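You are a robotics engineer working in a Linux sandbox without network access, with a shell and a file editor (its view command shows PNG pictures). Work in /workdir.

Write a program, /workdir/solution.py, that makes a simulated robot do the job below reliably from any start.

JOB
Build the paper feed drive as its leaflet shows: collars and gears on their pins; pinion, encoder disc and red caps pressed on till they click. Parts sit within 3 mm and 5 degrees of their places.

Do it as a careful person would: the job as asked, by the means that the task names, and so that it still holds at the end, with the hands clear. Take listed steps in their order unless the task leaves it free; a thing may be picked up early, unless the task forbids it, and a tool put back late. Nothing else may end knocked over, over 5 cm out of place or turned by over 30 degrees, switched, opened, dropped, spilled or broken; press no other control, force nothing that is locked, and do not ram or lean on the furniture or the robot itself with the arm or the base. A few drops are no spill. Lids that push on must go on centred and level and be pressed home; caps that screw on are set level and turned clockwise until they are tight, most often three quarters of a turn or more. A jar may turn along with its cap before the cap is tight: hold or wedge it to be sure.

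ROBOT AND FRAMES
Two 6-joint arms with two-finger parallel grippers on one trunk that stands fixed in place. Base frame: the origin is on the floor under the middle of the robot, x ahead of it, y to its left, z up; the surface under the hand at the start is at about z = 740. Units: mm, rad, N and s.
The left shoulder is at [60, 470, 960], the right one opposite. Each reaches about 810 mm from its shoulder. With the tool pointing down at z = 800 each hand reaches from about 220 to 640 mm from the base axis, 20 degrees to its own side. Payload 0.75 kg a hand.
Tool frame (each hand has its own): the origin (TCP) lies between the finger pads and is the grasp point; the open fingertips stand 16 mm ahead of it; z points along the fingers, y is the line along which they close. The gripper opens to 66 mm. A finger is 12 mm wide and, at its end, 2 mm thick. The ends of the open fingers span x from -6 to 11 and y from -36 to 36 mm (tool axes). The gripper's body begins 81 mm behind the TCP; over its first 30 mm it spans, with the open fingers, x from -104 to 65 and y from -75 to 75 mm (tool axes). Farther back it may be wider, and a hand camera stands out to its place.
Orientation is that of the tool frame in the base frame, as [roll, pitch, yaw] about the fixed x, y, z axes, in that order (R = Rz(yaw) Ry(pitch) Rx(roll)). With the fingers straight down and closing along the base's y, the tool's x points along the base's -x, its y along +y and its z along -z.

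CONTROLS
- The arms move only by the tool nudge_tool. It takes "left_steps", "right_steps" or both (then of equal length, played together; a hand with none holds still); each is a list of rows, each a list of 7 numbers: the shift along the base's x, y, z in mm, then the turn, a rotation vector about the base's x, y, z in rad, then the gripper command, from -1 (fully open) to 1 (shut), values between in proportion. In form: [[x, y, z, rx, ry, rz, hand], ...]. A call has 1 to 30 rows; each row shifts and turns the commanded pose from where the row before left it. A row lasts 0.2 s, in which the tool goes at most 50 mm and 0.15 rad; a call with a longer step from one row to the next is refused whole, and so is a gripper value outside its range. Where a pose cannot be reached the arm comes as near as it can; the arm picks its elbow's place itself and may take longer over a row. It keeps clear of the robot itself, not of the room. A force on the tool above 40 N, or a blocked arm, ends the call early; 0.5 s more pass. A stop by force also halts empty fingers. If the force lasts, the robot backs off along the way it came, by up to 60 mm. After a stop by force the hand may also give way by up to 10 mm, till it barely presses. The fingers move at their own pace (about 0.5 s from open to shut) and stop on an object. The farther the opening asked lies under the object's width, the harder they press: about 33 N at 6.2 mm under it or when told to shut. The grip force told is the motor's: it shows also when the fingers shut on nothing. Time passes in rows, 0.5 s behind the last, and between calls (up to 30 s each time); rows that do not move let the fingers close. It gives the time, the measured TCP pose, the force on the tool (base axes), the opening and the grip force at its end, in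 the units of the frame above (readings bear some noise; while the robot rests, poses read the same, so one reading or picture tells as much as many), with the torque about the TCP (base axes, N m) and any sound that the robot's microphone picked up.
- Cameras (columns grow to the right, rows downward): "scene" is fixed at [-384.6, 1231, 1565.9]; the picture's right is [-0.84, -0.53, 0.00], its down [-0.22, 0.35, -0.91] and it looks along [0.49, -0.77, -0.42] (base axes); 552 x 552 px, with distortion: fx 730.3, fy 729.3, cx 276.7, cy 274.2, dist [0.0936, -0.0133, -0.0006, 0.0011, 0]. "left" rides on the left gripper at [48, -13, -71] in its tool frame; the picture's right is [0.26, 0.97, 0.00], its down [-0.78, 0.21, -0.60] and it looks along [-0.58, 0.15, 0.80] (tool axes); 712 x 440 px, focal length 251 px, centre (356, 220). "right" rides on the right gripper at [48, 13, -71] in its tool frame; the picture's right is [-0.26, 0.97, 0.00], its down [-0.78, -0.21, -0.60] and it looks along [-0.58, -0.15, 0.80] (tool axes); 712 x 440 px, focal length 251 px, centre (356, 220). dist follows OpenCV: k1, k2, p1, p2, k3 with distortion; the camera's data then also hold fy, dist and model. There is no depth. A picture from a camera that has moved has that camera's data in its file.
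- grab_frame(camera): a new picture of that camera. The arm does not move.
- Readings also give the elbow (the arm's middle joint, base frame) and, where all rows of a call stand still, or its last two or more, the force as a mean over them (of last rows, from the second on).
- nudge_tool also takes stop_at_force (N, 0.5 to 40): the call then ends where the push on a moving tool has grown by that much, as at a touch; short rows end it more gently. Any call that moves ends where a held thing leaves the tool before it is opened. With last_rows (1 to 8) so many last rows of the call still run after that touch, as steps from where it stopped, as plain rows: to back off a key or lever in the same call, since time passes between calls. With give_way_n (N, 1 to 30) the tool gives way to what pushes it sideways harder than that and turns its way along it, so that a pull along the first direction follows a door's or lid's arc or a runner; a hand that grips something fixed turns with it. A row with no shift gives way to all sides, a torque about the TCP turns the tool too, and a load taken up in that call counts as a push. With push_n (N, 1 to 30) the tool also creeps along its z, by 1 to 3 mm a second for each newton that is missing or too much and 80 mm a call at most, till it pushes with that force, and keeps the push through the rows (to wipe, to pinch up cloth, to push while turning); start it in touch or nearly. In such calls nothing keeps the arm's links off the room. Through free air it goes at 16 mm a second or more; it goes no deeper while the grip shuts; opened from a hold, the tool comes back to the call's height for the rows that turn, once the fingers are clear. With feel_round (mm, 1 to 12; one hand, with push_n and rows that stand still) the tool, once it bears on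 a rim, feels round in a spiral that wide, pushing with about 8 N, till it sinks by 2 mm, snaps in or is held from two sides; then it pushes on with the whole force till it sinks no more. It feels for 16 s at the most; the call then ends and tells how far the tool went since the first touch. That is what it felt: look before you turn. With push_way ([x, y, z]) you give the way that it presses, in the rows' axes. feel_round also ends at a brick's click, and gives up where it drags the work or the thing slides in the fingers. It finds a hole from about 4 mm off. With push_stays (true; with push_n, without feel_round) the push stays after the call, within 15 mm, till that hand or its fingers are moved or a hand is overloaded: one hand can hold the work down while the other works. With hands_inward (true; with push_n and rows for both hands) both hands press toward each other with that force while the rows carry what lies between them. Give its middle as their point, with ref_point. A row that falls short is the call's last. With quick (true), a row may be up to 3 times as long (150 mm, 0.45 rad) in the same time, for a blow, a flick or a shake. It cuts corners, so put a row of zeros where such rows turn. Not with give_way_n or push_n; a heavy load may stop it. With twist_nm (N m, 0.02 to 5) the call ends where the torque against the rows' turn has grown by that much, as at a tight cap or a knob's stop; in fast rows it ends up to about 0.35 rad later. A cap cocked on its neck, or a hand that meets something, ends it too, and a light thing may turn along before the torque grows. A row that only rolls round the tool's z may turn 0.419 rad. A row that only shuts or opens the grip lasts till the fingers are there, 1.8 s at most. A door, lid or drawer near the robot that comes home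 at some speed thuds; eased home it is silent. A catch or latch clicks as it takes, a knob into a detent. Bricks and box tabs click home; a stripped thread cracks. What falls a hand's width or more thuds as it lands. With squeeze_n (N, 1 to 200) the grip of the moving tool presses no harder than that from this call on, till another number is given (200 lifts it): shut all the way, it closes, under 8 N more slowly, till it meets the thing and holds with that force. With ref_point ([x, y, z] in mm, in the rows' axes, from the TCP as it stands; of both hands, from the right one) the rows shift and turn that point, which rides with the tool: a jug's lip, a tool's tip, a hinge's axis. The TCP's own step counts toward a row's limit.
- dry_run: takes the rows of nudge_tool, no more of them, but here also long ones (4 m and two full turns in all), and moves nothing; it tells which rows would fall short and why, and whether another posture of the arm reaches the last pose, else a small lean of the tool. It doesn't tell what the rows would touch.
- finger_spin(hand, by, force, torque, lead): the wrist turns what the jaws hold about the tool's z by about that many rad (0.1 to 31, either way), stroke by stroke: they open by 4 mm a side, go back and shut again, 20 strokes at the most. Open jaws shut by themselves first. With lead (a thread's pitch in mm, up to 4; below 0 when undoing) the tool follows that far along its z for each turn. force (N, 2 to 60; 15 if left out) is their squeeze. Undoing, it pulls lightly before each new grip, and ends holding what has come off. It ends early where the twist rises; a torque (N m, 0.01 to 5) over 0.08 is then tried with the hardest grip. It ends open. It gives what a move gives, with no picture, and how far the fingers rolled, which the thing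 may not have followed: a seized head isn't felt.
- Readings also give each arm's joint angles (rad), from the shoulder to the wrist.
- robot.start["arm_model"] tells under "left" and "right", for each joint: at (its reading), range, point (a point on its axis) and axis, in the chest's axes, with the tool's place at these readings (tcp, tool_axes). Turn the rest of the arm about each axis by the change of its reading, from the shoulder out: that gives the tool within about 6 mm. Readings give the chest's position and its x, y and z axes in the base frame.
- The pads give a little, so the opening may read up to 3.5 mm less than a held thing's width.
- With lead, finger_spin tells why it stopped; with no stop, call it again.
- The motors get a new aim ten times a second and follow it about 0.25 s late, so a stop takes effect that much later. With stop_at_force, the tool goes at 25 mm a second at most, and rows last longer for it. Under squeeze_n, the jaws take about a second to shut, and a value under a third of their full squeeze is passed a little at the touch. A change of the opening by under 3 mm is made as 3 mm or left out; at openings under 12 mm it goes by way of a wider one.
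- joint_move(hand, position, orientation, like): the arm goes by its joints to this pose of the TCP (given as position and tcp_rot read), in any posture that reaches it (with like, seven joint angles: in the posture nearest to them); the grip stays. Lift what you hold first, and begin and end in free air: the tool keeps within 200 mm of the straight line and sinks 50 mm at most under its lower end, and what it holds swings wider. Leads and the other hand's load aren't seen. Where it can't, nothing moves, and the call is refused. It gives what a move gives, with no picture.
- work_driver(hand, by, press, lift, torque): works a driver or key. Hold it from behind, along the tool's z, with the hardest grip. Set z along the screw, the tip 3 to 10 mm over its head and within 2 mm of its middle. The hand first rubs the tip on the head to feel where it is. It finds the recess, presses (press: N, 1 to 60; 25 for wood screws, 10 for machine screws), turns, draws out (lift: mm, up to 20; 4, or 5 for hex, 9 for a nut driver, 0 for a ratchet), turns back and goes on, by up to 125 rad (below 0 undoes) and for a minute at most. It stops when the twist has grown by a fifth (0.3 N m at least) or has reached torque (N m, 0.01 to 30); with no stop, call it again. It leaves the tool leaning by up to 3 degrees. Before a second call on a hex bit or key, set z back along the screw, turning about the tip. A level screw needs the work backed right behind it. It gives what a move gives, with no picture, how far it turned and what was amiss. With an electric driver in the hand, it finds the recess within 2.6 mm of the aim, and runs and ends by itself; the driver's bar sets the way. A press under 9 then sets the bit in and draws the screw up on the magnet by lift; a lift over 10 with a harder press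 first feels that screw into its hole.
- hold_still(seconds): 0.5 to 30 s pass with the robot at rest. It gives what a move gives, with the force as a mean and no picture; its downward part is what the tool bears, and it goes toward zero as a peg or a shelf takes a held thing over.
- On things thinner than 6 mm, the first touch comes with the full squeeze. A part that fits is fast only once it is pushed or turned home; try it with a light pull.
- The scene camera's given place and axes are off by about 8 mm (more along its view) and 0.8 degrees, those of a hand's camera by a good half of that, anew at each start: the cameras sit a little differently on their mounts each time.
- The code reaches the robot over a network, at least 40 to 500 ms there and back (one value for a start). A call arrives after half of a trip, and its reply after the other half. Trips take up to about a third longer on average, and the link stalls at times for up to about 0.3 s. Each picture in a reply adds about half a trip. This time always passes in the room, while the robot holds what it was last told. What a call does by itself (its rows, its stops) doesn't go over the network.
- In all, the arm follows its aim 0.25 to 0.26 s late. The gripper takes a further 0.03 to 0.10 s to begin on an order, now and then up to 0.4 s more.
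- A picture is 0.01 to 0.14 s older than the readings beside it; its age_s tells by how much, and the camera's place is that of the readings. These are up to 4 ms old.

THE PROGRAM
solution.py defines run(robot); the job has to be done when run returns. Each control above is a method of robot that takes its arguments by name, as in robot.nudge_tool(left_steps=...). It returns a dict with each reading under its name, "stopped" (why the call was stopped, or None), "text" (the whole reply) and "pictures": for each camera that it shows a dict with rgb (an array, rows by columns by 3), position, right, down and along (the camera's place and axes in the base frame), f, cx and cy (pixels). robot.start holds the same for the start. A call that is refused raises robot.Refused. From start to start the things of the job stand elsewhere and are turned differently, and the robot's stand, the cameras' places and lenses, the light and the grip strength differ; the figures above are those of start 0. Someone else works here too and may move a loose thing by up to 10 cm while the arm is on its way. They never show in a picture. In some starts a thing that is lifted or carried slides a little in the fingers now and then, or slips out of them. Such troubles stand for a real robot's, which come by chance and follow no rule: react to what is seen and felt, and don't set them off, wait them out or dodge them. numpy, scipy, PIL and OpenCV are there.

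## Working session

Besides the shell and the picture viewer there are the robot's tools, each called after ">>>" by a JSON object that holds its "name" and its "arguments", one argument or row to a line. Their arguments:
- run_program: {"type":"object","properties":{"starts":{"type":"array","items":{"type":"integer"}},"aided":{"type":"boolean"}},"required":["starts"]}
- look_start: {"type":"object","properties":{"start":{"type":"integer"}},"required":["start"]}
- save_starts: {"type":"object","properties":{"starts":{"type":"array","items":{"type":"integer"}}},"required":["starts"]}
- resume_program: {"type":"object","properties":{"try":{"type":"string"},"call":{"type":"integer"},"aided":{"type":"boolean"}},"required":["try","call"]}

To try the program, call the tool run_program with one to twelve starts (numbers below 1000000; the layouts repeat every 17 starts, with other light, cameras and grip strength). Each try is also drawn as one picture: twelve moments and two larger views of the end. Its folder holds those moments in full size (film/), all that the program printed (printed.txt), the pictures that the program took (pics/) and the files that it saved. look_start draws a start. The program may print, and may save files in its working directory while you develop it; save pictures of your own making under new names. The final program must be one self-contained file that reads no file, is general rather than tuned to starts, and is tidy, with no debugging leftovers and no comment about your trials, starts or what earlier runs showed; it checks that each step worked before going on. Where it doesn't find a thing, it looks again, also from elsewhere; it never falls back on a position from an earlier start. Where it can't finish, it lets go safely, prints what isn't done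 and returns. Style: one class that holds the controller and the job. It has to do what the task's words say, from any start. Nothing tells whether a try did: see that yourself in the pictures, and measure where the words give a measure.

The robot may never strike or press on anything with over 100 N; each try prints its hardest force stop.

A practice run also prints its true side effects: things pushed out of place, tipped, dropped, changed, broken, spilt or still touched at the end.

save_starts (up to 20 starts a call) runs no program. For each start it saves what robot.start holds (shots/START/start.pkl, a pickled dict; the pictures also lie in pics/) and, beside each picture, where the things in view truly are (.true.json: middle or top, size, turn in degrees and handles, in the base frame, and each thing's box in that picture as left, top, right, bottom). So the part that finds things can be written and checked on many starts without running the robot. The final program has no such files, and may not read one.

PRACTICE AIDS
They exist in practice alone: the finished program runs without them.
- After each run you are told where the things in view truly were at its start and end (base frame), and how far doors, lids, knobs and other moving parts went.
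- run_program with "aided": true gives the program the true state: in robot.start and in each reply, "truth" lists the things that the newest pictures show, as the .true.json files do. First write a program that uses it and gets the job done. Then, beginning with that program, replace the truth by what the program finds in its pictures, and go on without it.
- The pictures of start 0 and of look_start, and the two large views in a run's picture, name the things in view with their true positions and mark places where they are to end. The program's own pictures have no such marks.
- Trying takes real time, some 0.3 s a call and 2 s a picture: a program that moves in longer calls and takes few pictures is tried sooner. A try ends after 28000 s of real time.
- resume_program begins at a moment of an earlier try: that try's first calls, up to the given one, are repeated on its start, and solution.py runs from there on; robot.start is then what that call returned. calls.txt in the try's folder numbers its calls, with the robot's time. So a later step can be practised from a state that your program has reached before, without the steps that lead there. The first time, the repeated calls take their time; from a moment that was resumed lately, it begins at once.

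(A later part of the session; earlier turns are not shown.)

```bash
cd /workdir && ls && wc -l *.py old/*.py
```

```text
__pycache__
core.py
dbg.py
exp.py
lib.py
main.py
old
parts.py
pics
runs
shots
solution.py
start0
tmp
  348 core.py
   34 dbg.py
   27 exp.py
   64 lib.py
  257 main.py
  137 parts.py
   23 solution.py
  313 old/core.py
   78 old/exp.py
  198 old/main.py
 1479 total
```

```bash
cd /workdir && cat core.py
```

```text
from functools import lru_cache
from types import SimpleNamespace as Record

import cv2
import numpy as np
from scipy.spatial import ConvexHull
from scipy.spatial.transform import Rotation

UP = np.array([0.0, 0.0, 1.0])
SIDE = {"left": 1, "right": -1}


# ---------------------------------------------------------------- geometry

def unit(v):
    return v / np.maximum(np.linalg.norm(v, axis=-1, keepdims=True), 1e-9)


def turn(vector):
    return Rotation.from_rotvec(vector).as_matrix()


def turn_vector(matrix):
    return Rotation.from_matrix(matrix).as_rotvec()


def frame(axes=None, origin=(0, 0, 0)):
    T = np.eye(4)
    if axes is not None:
        T[:3, :3] = axes
    T[:3, 3] = origin
    return T


def inv(T):
    return frame(T[:3, :3].T, -T[:3, :3].T @ T[:3, 3])


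def carry(T, points):
    return np.asarray(points) @ T[:3, :3].T + T[:3, 3]


def shifted(step, pivot):
    """The motion that turns by step[3:] about the pivot and then shifts by step[:3]."""
    R = turn(step[3:])
    return frame(R, pivot - R @ pivot + step[:3])


def step_of(T, pivot):
    return np.r_[carry(T, pivot) - pivot, turn_vector(T[:3, :3])]


# ---------------------------------------------------------------- outlines
# An outline is an array with one row for each sample: the point, the tangent, the way out of the
# body, and the change of colour that is expected on the way out (zeros: any change).

ANY, BRIGHTER, BLUER = (0, 0, 0), (1, 0, 0), (0, 1, 0)


def samples(points, tangents, outward, change, toothed=False):
    columns = [np.broadcast_to(np.asarray(a, float), points.shape) for a in (points, tangents, outward, change)]
    return np.hstack(columns + [np.full((len(points), 1), float(toothed))])


def line(start, end, outward, count, change=ANY):
    start, end = np.asarray(start, float), np.asarray(end, float)
    along = (np.arange(count)[:, None] + 0.5) / count
    return samples(start + along * (end - start), unit(end - start), outward, change)


def circle(centre, radius, count, change=ANY, toothed=False):
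    angle = np.arange(count) * 2 * np.pi / count
    out = np.c_[np.cos(angle), np.sin(angle), 0 * angle]
    return samples(np.asarray(centre) + radius * out, np.cross(UP, out), out, change, toothed)


def flanks(cylinder, eye, count, change=ANY):
    """The two straight edges of an upright cylinder (x, y, radius, foot, top) as the eye sees it."""
    x, y, radius, foot, top = cylinder
    distance = np.hypot(eye[0] - x, eye[1] - y)
    spread = np.arccos(min(radius / max(distance, 1e-6), 1.0))
    edges = []
    for angle in np.arctan2(eye[1] - y, eye[0] - x) + np.array([-spread, spread]):
        out = np.array([np.cos(angle), np.sin(angle), 0.0])
        edges.append(line([x, y, foot] + radius * out, [x, y, top] + radius * out, out, count, change))
    return np.vstack(edges)


def hidden(points, eye, cylinders):
    """Which of the points lie behind upright cylinders (x, y, radius, foot, top)."""
    if not len(cylinders):
        return np.zeros(len(points), bool)
    x, y, radius, foot, top = np.asarray(cylinders, float).T
    ray = (eye - points)[:, None, :]
    dx, dy = points[:, :1] - x, points[:, 1:2] - y
    flat = ray[..., 0] ** 2 + ray[..., 1] ** 2 + 1e-9
    nearest = -(dx * ray[..., 0] + dy * ray[..., 1]) / flat
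    inside = nearest ** 2 - (dx ** 2 + dy ** 2 - radius ** 2) / flat
    half = np.sqrt(np.maximum(inside, 0))
    rise = np.maximum(ray[..., 2], 1e-6)
    enter = np.maximum(np.maximum(nearest - half, (foot - points[:, 2:]) / rise), 0)
    leave = np.minimum(nearest + half, (top - points[:, 2:]) / rise)
    return ((inside > 0) & (leave > enter + 1e-4)).any(axis=1)


# ---------------------------------------------------------------- pictures

def make_view(picture):
    rgb = picture["rgb"].astype(np.float32)
    return Record(rgb=rgb, soft=cv2.GaussianBlur(rgb, (0, 0), 0.6), f=picture["f"],
                  centre=np.array([picture["cx"], picture["cy"]]) - 0.5,
                  free=np.ones(rgb.shape[:2], np.uint8), pose=None)


def pixels(view, points):
    """Where points, given in the camera's frame, fall in the picture."""
    return view.f * points[..., :2] / np.maximum(points[..., 2:], 1.0) + view.centre


def read(image, uv):
    uv = np.asarray(uv, np.float32)
    flat = uv.reshape(-1, uv.shape[-2], 2)
    values = cv2.remap(image, flat[..., 0], flat[..., 1], cv2.INTER_LINEAR, borderMode=cv2.BORDER_REPLICATE)
    return values.reshape(uv.shape[:-1] + image.shape[2:])


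def in_sight(view, uv, border=3):
    size = np.array(view.free.shape[::-1])
    cell = np.clip(np.rint(uv).astype(int), 0, size - 1)
    return ((uv > border) & (uv < size - 1 - border)).all(axis=-1) & (view.free[cell[..., 1], cell[..., 0]] > 0)


def tone(rgb):
    """Brightness, blueness and greenness, on scales that do not depend on the exposure."""
    r, g, b = np.moveaxis(np.log(rgb + 12.0), -1, 0)
    return np.stack([(r + g + b) / 3, b - r, g - (r + b) / 2], axis=-1)


def edge_profiles(view, outline, pose, pivot, reach):
    """Scans the picture across each sample of an outline that has this pose in the camera's frame."""
    points = carry(pose, outline[:, :3])
    uv = pixels(view, points)
    tangent = pixels(view, points + 0.1 * outline[:, 3:6] @ pose[:3, :3].T) - uv
    keep = in_sight(view, uv) & (points[:, 2] > 20) & (np.linalg.norm(tangent, axis=1) * points[:, 2] > 2.5)
    if keep.sum() < 4:
        return None
    outline, points, uv, tangent = outline[keep], points[keep], uv[keep], tangent[keep]
    normal = unit(tangent)[:, ::-1] * [1, -1]
    out = pixels(view, points + 0.1 * outline[:, 6:9] @ pose[:3, :3].T) - uv
    normal *= np.where((out * normal).sum(axis=1) < 0, -1, 1)[:, None]
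    slope = np.c_[normal, -(normal * points[:, :2]).sum(axis=1) / points[:, 2]] * view.f / points[:, 2:]
    slope = slope @ pose[:3, :3]
    offsets = np.arange(-reach - 1.5, reach + 1.51, 0.5)
    scan = uv[:, None] + offsets[:, None] * normal[:, None]
    toothed = outline[:, 12] > 0
    tangent = np.where(toothed[:, None], 10.5 * tangent, 1.2 * unit(tangent))
    colour = sum(read(view.soft, scan + k * tangent[:, None]) for k in (-1, 0, 1)) / 3
    if toothed.any():
        across = 7.5 * out[toothed, None]
        colour[toothed] = sum(read(view.soft, scan[toothed] + k * tangent[toothed, None] + j * across)
                              for k in (-1, 0, 1) for j in (-1, 0, 1)) / 9
    steepness = np.linalg.norm(colour[:, 4:-2] - colour[:, 2:-4], axis=2)
    shade = tone(colour)
    change = (shade[:, 6:] - shade[:, :-6]) * [1, 1.5, 1.5]
    wanted = outline[:, None, 9:12]
    contrast = np.where(wanted.any(axis=2), np.maximum((change * wanted).sum(axis=2), 0),
                        np.linalg.norm(change, axis=2))
    strength = contrast ** 2 / (contrast ** 2 + np.where(toothed, 0.08, 0.15)[:, None] ** 2) * in_sight(view, scan[:, 3:-3], 0)
    return Record(offsets=offsets[3:-3], steepness=steepness, strength=strength, uv=uv, normal=normal,
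                  index=np.flatnonzero(keep), slope=np.c_[slope, np.cross(outline[:, :3] - pivot, slope)])


def nearest_edges(scan, reach):
    """The offset in pixels and the weight of the likeliest edge on each scan line."""
    s, rows = scan.steepness, np.arange(len(scan.uv))
    peak = (s[:, 1:-1] >= s[:, :-2]) & (s[:, 1:-1] > s[:, 2:])
    merit = peak * scan.strength[:, 1:-1] * np.sqrt(s[:, 1:-1]) * np.exp(-(scan.offsets[1:-1] / reach) ** 2)
    best = merit.argmax(axis=1) + 1
    before, at, after = s[rows, best - 1], s[rows, best], s[rows, best + 1]
    fraction = np.clip((after - before) / np.maximum(2 * (2 * at - before - after), 1e-6), -0.5, 0.5)
    return scan.offsets[best] + 0.5 * fraction, scan.strength[rows, best] * (merit.max(axis=1) > 0)


def search_step(scan, doubt, random):
    """The step, within the given covariance, that lays most samples on edges; by sampling ever closer."""
    mean, root, firmness = np.zeros(6), np.linalg.cholesky(doubt), np.linalg.inv(doubt)
    rows = np.arange(len(scan.uv))
    for blur in (6.0, 4.0, 3.0, 2.0, 1.5, 1.0):
        strength = cv2.GaussianBlur(scan.strength.astype(np.float32), (0, 1), blur)
        steps = mean + random.standard_normal((1500, 6)) @ root.T
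        cell = np.rint((steps @ scan.slope.T - scan.offsets[0]) * 2).astype(int)
        score = strength[rows, np.clip(cell, 0, len(scan.offsets) - 1)].mean(axis=1)
        score -= 0.002 * ((steps @ firmness) * steps).sum(axis=1)
        best = steps[np.argsort(-score)[:40]]
        mean = best[:10].mean(axis=0)
        root = np.linalg.cholesky(np.cov(best.T) * 1.3 + 0.001 * doubt)
    return best[0]


def align(view, shape, pose, pivot, doubt, search=0, start=None, noise=1.0):
    """Fits a rigid shape to the picture's edges.

    shape(eye) gives its outline; pose is where it is expected in the camera's frame, and doubt the
    covariance of its shift and turn from there, in its own axes and about the pivot.
    """
    if np.ndim(doubt) == 1: doubt = np.diag(np.maximum(np.asarray(doubt, float), 1e-5) ** 2)
    pivot, firmness = np.asarray(pivot, float), np.linalg.inv(doubt)
    fit = Record(pose=pose if start is None else start, support=0.0, count=0, information=np.zeros((6, 6)))
    if search:
        scan = edge_profiles(view, shape(inv(fit.pose)[:3, 3]), fit.pose, pivot, search)
        if scan is not None:
            fit.pose = fit.pose @ shifted(search_step(scan, doubt, np.random.default_rng(0)), pivot)
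    for reach in (4.0, 3.0, 2.0, 2.0):
        scan = edge_profiles(view, shape(inv(fit.pose)[:3, 3]), fit.pose, pivot, reach + 1)
        if scan is None:
            return Record(pose=pose, support=0.0, count=0, information=np.zeros((6, 6)))
        offset, strength = nearest_edges(scan, reach)
        moved, step = step_of(inv(pose) @ fit.pose, pivot), np.zeros(6)
        for scale in np.linspace(reach, reach / 4, 5):
            weight = strength / (1 + ((offset - scan.slope @ step) / scale) ** 2) ** 2 / noise ** 2
            fit.information = scan.slope.T @ (weight[:, None] * scan.slope)
            step = np.linalg.solve(fit.information + firmness, scan.slope.T @ (weight * offset) - firmness @ moved)
        fit.pose = fit.pose @ shifted(step, pivot)
        fit.agree = strength * (np.abs(offset - scan.slope @ step) < 1.0)
        fit.support, fit.count, fit.scan, fit.offset = float(fit.agree.mean()), len(offset), scan, offset
    return fit


# ---------------------------------------------------------------- the hand

def camera_mount(hand):
    """The nominal place of a hand's camera in its tool frame."""
    side = SIDE[hand]
    along = unit(np.array([-0.5765, 0.1525 * side, 0.8027]))
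    right = np.array([0.2563 * side, 0.9666, 0.0])
    right = unit(right - along * (right @ along))
    return frame(np.c_[right, np.cross(along, right), along], [48, -13 * side, -71.5])


def finger_outline(opening):
    edges = []
    for side in (-1, 1):
        mirror, half = np.array([1, side, 1]), np.array([0, opening / 2, 0])
        for start, end, out, count in (((9.0, 0, 12.9), (1.0, 0, 12.9), (0, -1, 0), 10),
                                       ((-0.5, 0.2, 10.8), (-20.2, 5.65, -43.7), (0, -1, 0), 26),
                                       ((10.1, 3.4, 11.2), (17.3, 17.6, -23.0), (1, 0, 0.3), 21)):
            edges.append(line((start + half) * mirror, (end + half) * mirror, out * mirror, count, BRIGHTER))
    return np.vstack(edges)


FINGER_HULLS = (
    [(9.8, 0, 13), (0.2, 0, 13), (9.8, 2.7, 13), (0.2, 2.7, 13), (20.5, 24, -38), (24.6, 3.5, -45.5),
     (-26, 7.3, -60), (-20, 26, -40)],
    [(20.5, 24, -38), (25, 3.5, -45.5), (24, 25, -44), (27, 3.5, -51), (27, 25, -51), (26, 3.5, -58),
     (26, 25, -58), (-26, 7.3, -60), (-26, 26, -60), (5, 7.3, -76), (5, 26, -76)])


def mask_fingers(view, mount, opening, margin=3):
    for side in (-1, 1):
        for hull in FINGER_HULLS:
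            corners = (np.array(hull) + [0, opening / 2, 0]) * [1, side, 1]
            uv = cv2.convexHull(np.rint(pixels(view, carry(inv(mount), corners))).astype(np.int32))
            cv2.fillConvexPoly(view.free, uv, 0)
            cv2.polylines(view.free, [uv], True, 0, 2 * margin)


def box(xs, ys, zs):
    return np.array([(x, y, z) for x in xs for y in ys for z in zs], float)


@lru_cache(maxsize=64)
def hand_solids(opening):
    """The fingers, the gripper's body and its bracket as convex hulls in the tool frame."""
    finger = np.vstack(FINGER_HULLS) + [0, opening / 2, 0]
    return [ConvexHull(corners) for corners in (finger, finger * [1, -1, 1], box((-32, 65), (-70, 70), (-130, -78)),
                                                box((-106, -32), (-26, 26), (-128, -93)))]


# ---------------------------------------------------------------- the arm

UPPER_ARM, FOREARM, HAND_LENGTH = np.array([60.0, 0.0, 300.0]), 300.0, 199.7
WRIST_TO_TOOL = np.array([[0.0, 0.0, 1.0], [0.0, 1.0, 0.0], [-1.0, 0.0, 0.0]])
LOWEST_JOINTS = np.array([-2.0, -1.5, 0.45, -2.0, 0.2, -3.0])
HIGHEST_JOINTS = np.array([2.0, 1.19, 2.75, 2.0, 2.1, 3.0])
EASY_MARGINS = np.array([0.3, 0.12, 0.35, 0.6, 0.35, 0.1])
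STIFFNESS = np.array([43.0, 265.0, 227.0, 78.0, 37.0, 10.4]) * 1000
SLACK = np.array([2.4, 4.8, 6.8, 2.4, 3.1, 2.8]) / 1000
CREEP = np.array([1.0, 1.5, 2.0, 2.5, 3.0, 3.0]) / 1000
JITTER = np.array([0.6, 0.6, 0.6, 0.0023, 0.0023, 0.0023])


def about(axis, angle):
    c, s, i, j = np.cos(angle), np.sin(angle), (axis + 1) % 3, (axis + 2) % 3
    R = np.eye(3)
    R[i, i], R[i, j], R[j, i], R[j, j] = c, -s, s, c
    return R


def shoulder(hand):
    return np.array([60.0, 470.0 * SIDE[hand], 960.0])


def forward(hand, q):
    """The tool's pose at these joint angles, and how it shifts and turns with each of them."""
    side, root = SIDE[hand], shoulder(hand)
    waist = about(2, -side * q[0])
    elbow = root + waist @ about(1, q[1]) @ UPPER_ARM
    forearm = waist @ about(1, q[1] + q[2] - np.pi / 2)
    wrist = elbow + FOREARM * forearm[:, 0]
    bent = forearm @ about(0, -side * q[3]) @ about(1, q[4])
    tip = wrist + HAND_LENGTH * bent[:, 0]
    axes = np.array([-side * UP, waist[:, 1], waist[:, 1], -side * forearm[:, 0], bent[:, 1], -side * bent[:, 0]])
    levers = tip - np.array([root, root, elbow, wrist, wrist, wrist])
    return frame(bent @ about(0, -side * q[5]) @ WRIST_TO_TOOL, tip), np.vstack([np.cross(axes, levers).T, axes.T])


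def inverse(hand, pose):
    """The joint angles, elbow up, that give this tool pose; the arm is straight if it is too far."""
    side, upper = SIDE[hand], np.linalg.norm(UPPER_ARM)
    wrist = pose[:3, 3] - HAND_LENGTH * pose[:3, 2] - shoulder(hand)
    bend = np.arccos(np.clip((wrist @ wrist - upper ** 2 - FOREARM ** 2) / (2 * upper * FOREARM), -1, 1))
    rise = (np.arctan2(wrist[2], np.hypot(wrist[0], wrist[1]))
            + np.arctan2(FOREARM * np.sin(bend), upper + FOREARM * np.cos(bend)))
    crank, heading = np.arctan2(UPPER_ARM[0], UPPER_ARM[2]), np.arctan2(wrist[1], wrist[0])
    M = (about(2, heading) @ about(1, bend - rise)).T @ pose[:3, :3] @ WRIST_TO_TOOL.T
    return np.array([-side * heading, np.pi / 2 - rise - crank, bend + crank, -side * np.arctan2(M[1, 0], -M[2, 0]),
                     np.arccos(np.clip(M[0, 0], -1, 1)), -side * np.arctan2(M[0, 1], M[0, 2])])


def tool_axes(heading, lean):
    """Fingers down and leaning toward the heading, with the camera on top and the jaws level."""
    return about(2, heading) @ about(1, -lean) @ np.diag([1.0, -1.0, -1.0])


def sag_and_slack(hand, q):
    """How far each joint's aim has to lie off for the arm's weight, and how far for its friction."""
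    pose, slope = forward(hand, q)
    weight = 0.65 * (slope[2] + np.cross(slope[3:].T, pose[:3, :3] @ [-19, 0, -98])[:, 2])
    weight[1] -= 1.34 * (about(1, q[1]) @ UPPER_ARM)[0]
    weight[1:3] -= 0.51 * FOREARM * np.sin(q[1] + q[2])
    sag = 9.81 * weight / STIFFNESS
    return sag * [0, 0.7, 0.45, 0.8, 0.5, 0], SLACK + np.abs(sag) * [0, 0.35, 0, 0, 0, 0]


def strain(q):
    """Zero for a comfortable posture, one at the limit of a joint, and rising beyond."""
    room = np.minimum(q - LOWEST_JOINTS, HIGHEST_JOINTS - q)
    return float((np.maximum(1 - room / EASY_MARGINS, 0) ** 2).max())
```

```bash
cd /workdir && cat parts.py
```

```text
from core import *

# ---------------------------------------------------------------- the kit
# The board frame has its origin on the mat under the middle of the plate, x away from the robot.

MAT_LEVEL, TABLE_TOP, RIM_TOP, PLATE_TOP = 746.0, -6.0, 4.0, 9.7
PLATE_HALF, MAT, RIM_WIDTH = (54.2, 124.4), (-165.1, 79.8, -316.0, 297.0), 3.5
STAND_FRONT, STAND_TOP = 200.0, 835.0
PIN_RADIUS, BORE_RADIUS, MOTOR_RADIUS = 2.9, 3.05, 12.4
PINS = {"cream": (-7.24, 84.64, 44.5), "black": (5.52, 49.33, 35.5), "white": (-12.75, 17.72, 26.5),
        "motor": (0.07, -10.05, 26.5), "orange": (-11.14, -34.03, 26.5), "grey": (3.11, -58.74, 35.5),
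        "green": (-9.36, -93.07, 44.5)}
# A part is a stack of tiers (radius, top, toothed).
KINDS = {
    "cream gear": Record(tiers=[(28, 8, True), (9, 18, False)], bored=True),
    "green gear": Record(tiers=[(24, 8, True), (9, 18, False)], bored=True),
    "black gear": Record(tiers=[(26, 8, True), (9, 18, True)], bored=True),
    "white gear": Record(tiers=[(22, 8, True), (10, 18, True)], bored=True),
    "grey gear": Record(tiers=[(20, 8, True), (12, 18, True)], bored=True),
    "orange gear": Record(tiers=[(18, 8, True), (8, 18, True)], bored=True),
    "motor pinion": Record(tiers=[(8, 18, True)], bored=True),
    "tall collar": Record(tiers=[(7, 18, False)], bored=True),
    "short collar": Record(tiers=[(7, 9, False)], bored=True),
    "retaining cap": Record(tiers=[(6.25, 12, False)], bored=False),
    "encoder disc": Record(tiers=[(16.1, 2, False), (6.8, 14, False)], bored=False),
}


def facing(outline, eye):
    return (unit(eye - outline[:, :3]) * outline[:, 6:9]).sum(axis=1)


def cylinders_of(kind, place, shrink=0.0):
    feet = [0] + [tier[1] for tier in KINDS[kind].tiers]
    return [(place[0], place[1], radius - shrink, place[2] + foot, place[2] + top - shrink)
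            for (radius, top, _), foot in zip(KINDS[kind].tiers, feet)]


def part_outline(kind, eye, place=np.zeros(3)):
    spec, edges = KINDS[kind], []
    for (x, y, radius, foot, top), (_, _, toothed) in zip(cylinders_of(kind, place), spec.tiers):
        count = int(16 + 2 * radius)
        upper, lower = (circle([x, y, z], radius - 0.1 * toothed, count, ANY, toothed) for z in (top, foot))
        turned = facing(upper, eye)
        if toothed:
            edges += [upper[turned < 0.03], lower[turned > 0.1]]
        else:
            edges += [upper, lower[turned > 0.12]]
            if top - foot > 4 and turned.max() > 0.2:
                edges.append(flanks((x, y, radius, foot, top), eye, 5))
    edges = np.vstack(edges)
    edges = edges[~hidden(edges[:, :3], eye, cylinders_of(kind, place, 0.4))]
    if not spec.bored:
        return edges
    top = place + UP * spec.tiers[-1][1]
    mouth = circle(place, BORE_RADIUS, 24)
    through = mouth[:, :3] + (eye - mouth[:, :3]) * (top[2] - place[2]) / max(eye[2] - place[2], 1)
    return np.vstack([edges, circle(top, BORE_RADIUS, 32, BRIGHTER),
                      mouth[np.linalg.norm(through - top, axis=1) < BORE_RADIUS - 1]])


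def board_outline(eye, fitted, blockers=()):
    (hx, hy), z, (x0, x1, y0, y1), edges = PLATE_HALF, PLATE_TOP, MAT, []
    for s in (-1, 1):
        edges += [line([s * hx, a, z], [s * hx, b, z], [s, 0, 0], 30, BLUER) for a, b in ((22 - hy, -16), (16, hy - 22))]
        edges += [line([a, s * hy, z], [b, s * hy, z], [0, s, 0], 8, BLUER) for a, b in ((22 - hx, -14), (14, hx - 22))]
    plate = np.vstack(edges)
    rim = np.vstack([line([x0, y0, 0], [x0, y1, 0], [1, 0, 0], 100, BLUER), line([x1, y0, 0], [x1, y1, 0], [-1, 0, 0], 100, BLUER),
                     line([x0, y0, 0], [x1, y0, 0], [0, 1, 0], 50, BLUER), line([x0, y1, 0], [x1, y1, 0], [0, -1, 0], 50, BLUER)])
    rim[facing(rim, eye) < 0, 2] = RIM_TOP
    edges = [plate[facing(plate, eye) < 0], rim, circle([*PINS["motor"][:2], z], MOTOR_RADIUS, 30, BRIGHTER)]
    solids = list(blockers)
    for x, y, height in PINS.values():
        top, foot = circle([x, y, z + height - 0.7], PIN_RADIUS, 14), circle([x, y, z], PIN_RADIUS, 14)
        edges += [flanks((x, y, PIN_RADIUS, z + 1, z + height - 1.5), eye, 10), top[facing(top, eye) < 0.25],
                  foot[facing(foot, eye) > 0.15]]
        solids.append((x, y, PIN_RADIUS - 0.2, z, z + height - 0.9))
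    for kind, place in fitted:
        edges.append(part_outline(kind, eye, place))
        solids += cylinders_of(kind, place, 0.3)
    edges = np.vstack(edges)
    return edges[~hidden(edges[:, :3], eye, solids)]


def within(points, x0, x1, y0, y1, margin=0.0):
    x, y = points[..., 0], points[..., 1]
    return (x > x0 - margin) & (x < x1 + margin) & (y > y0 - margin) & (y < y1 + margin)


def on_plate(points, margin=0.0):
    return within(points, -PLATE_HALF[0], PLATE_HALF[0], -PLATE_HALF[1], PLATE_HALF[1], margin)


def border(x0, x1, y0, y1, z):
    corners = np.array([(x0, y0, z), (x1, y0, z), (x1, y1, z), (x0, y1, z)])
    return np.vstack([np.linspace(a, b, int(np.linalg.norm(b - a) / 3)) for a, b in zip(corners, np.roll(corners, 1, 0))])


def rims(cylinders):
    return np.vstack([circle([x, y, top], radius, int(8 + 1.5 * radius))[:, :3] for x, y, radius, _, top in cylinders])


def ground_grid(x0, x1, y0, y1, spacing, z=0.0):
    x, y = np.meshgrid(np.arange(x0, x1 + 1e-6, spacing), np.arange(y0, y1 + 1e-6, spacing), indexing="ij")
    return np.stack([x, y, np.full(x.shape, z)], axis=-1)


@lru_cache(maxsize=1)
def furniture():
    """Points on the upper edges of all that is fixed: rim, plate, pins and the leaflet behind them."""
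    (hx, hy), (x0, x1, y0, y1), w = PLATE_HALF, MAT, RIM_WIDTH
    leaflet = ground_grid(0, 230, -165, 165, 15)[..., ::-1].reshape(-1, 3)
    leaflet[:, 0] = x1 + 8 + 0.2 * leaflet[:, 2]
    return np.vstack([border(*MAT, RIM_TOP), border(x0 - w, x1 + w, y0 - w, y1 + w, RIM_TOP), leaflet,
                      border(-hx - 6, hx + 6, -hy - 6, hy + 6, PLATE_TOP),
                      rims([(x, y, PIN_RADIUS, 0, PLATE_TOP + height) for x, y, height in PINS.values()])])


def find_mat(view, camera):
    """The rough pose of the board in the base frame: where a blue mat with a grey plate fits the picture best."""
    spacing, (x0, x1, y0, y1) = 4.0, MAT
    ground = ground_grid(STAND_FRONT, 900, -800, 800, spacing, MAT_LEVEL)
    seen = carry(inv(camera), ground)
    uv = pixels(view, seen)
    shade = tone(read(cv2.GaussianBlur(view.rgb, (0, 0), 2), uv))
    valid = in_sight(view, uv) & (seen[..., 2] > 50)
    bright = valid & (shade[..., 0] >= np.median(shade[valid][:, 0]))
    blue = np.clip((shade[..., 1] - np.percentile(shade[bright][:, 1], 30) - 0.25) / 0.1, -1, 1)
    evidence = (blue * valid * np.where(blue < 0, 0.5, 1)).astype(np.float32)
    patch, best = ground_grid(-240, 240, -400, 400, spacing), (0.0, None)
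    for yaw in np.arange(-0.36, 0.37, 0.03):
        points = patch @ about(2, yaw)
        template = 2.0 * (within(points, *MAT) & ~on_plate(points)) - within(points, x0 + 20, x1, y0, y1, 30)
        score = cv2.filter2D(evidence, -1, template.astype(np.float32), borderType=cv2.BORDER_CONSTANT)
        if score.max() > best[0]:
            best = score.max(), frame(about(2, yaw), ground[np.unravel_index(score.argmax(), score.shape)])
    return best[1]
```

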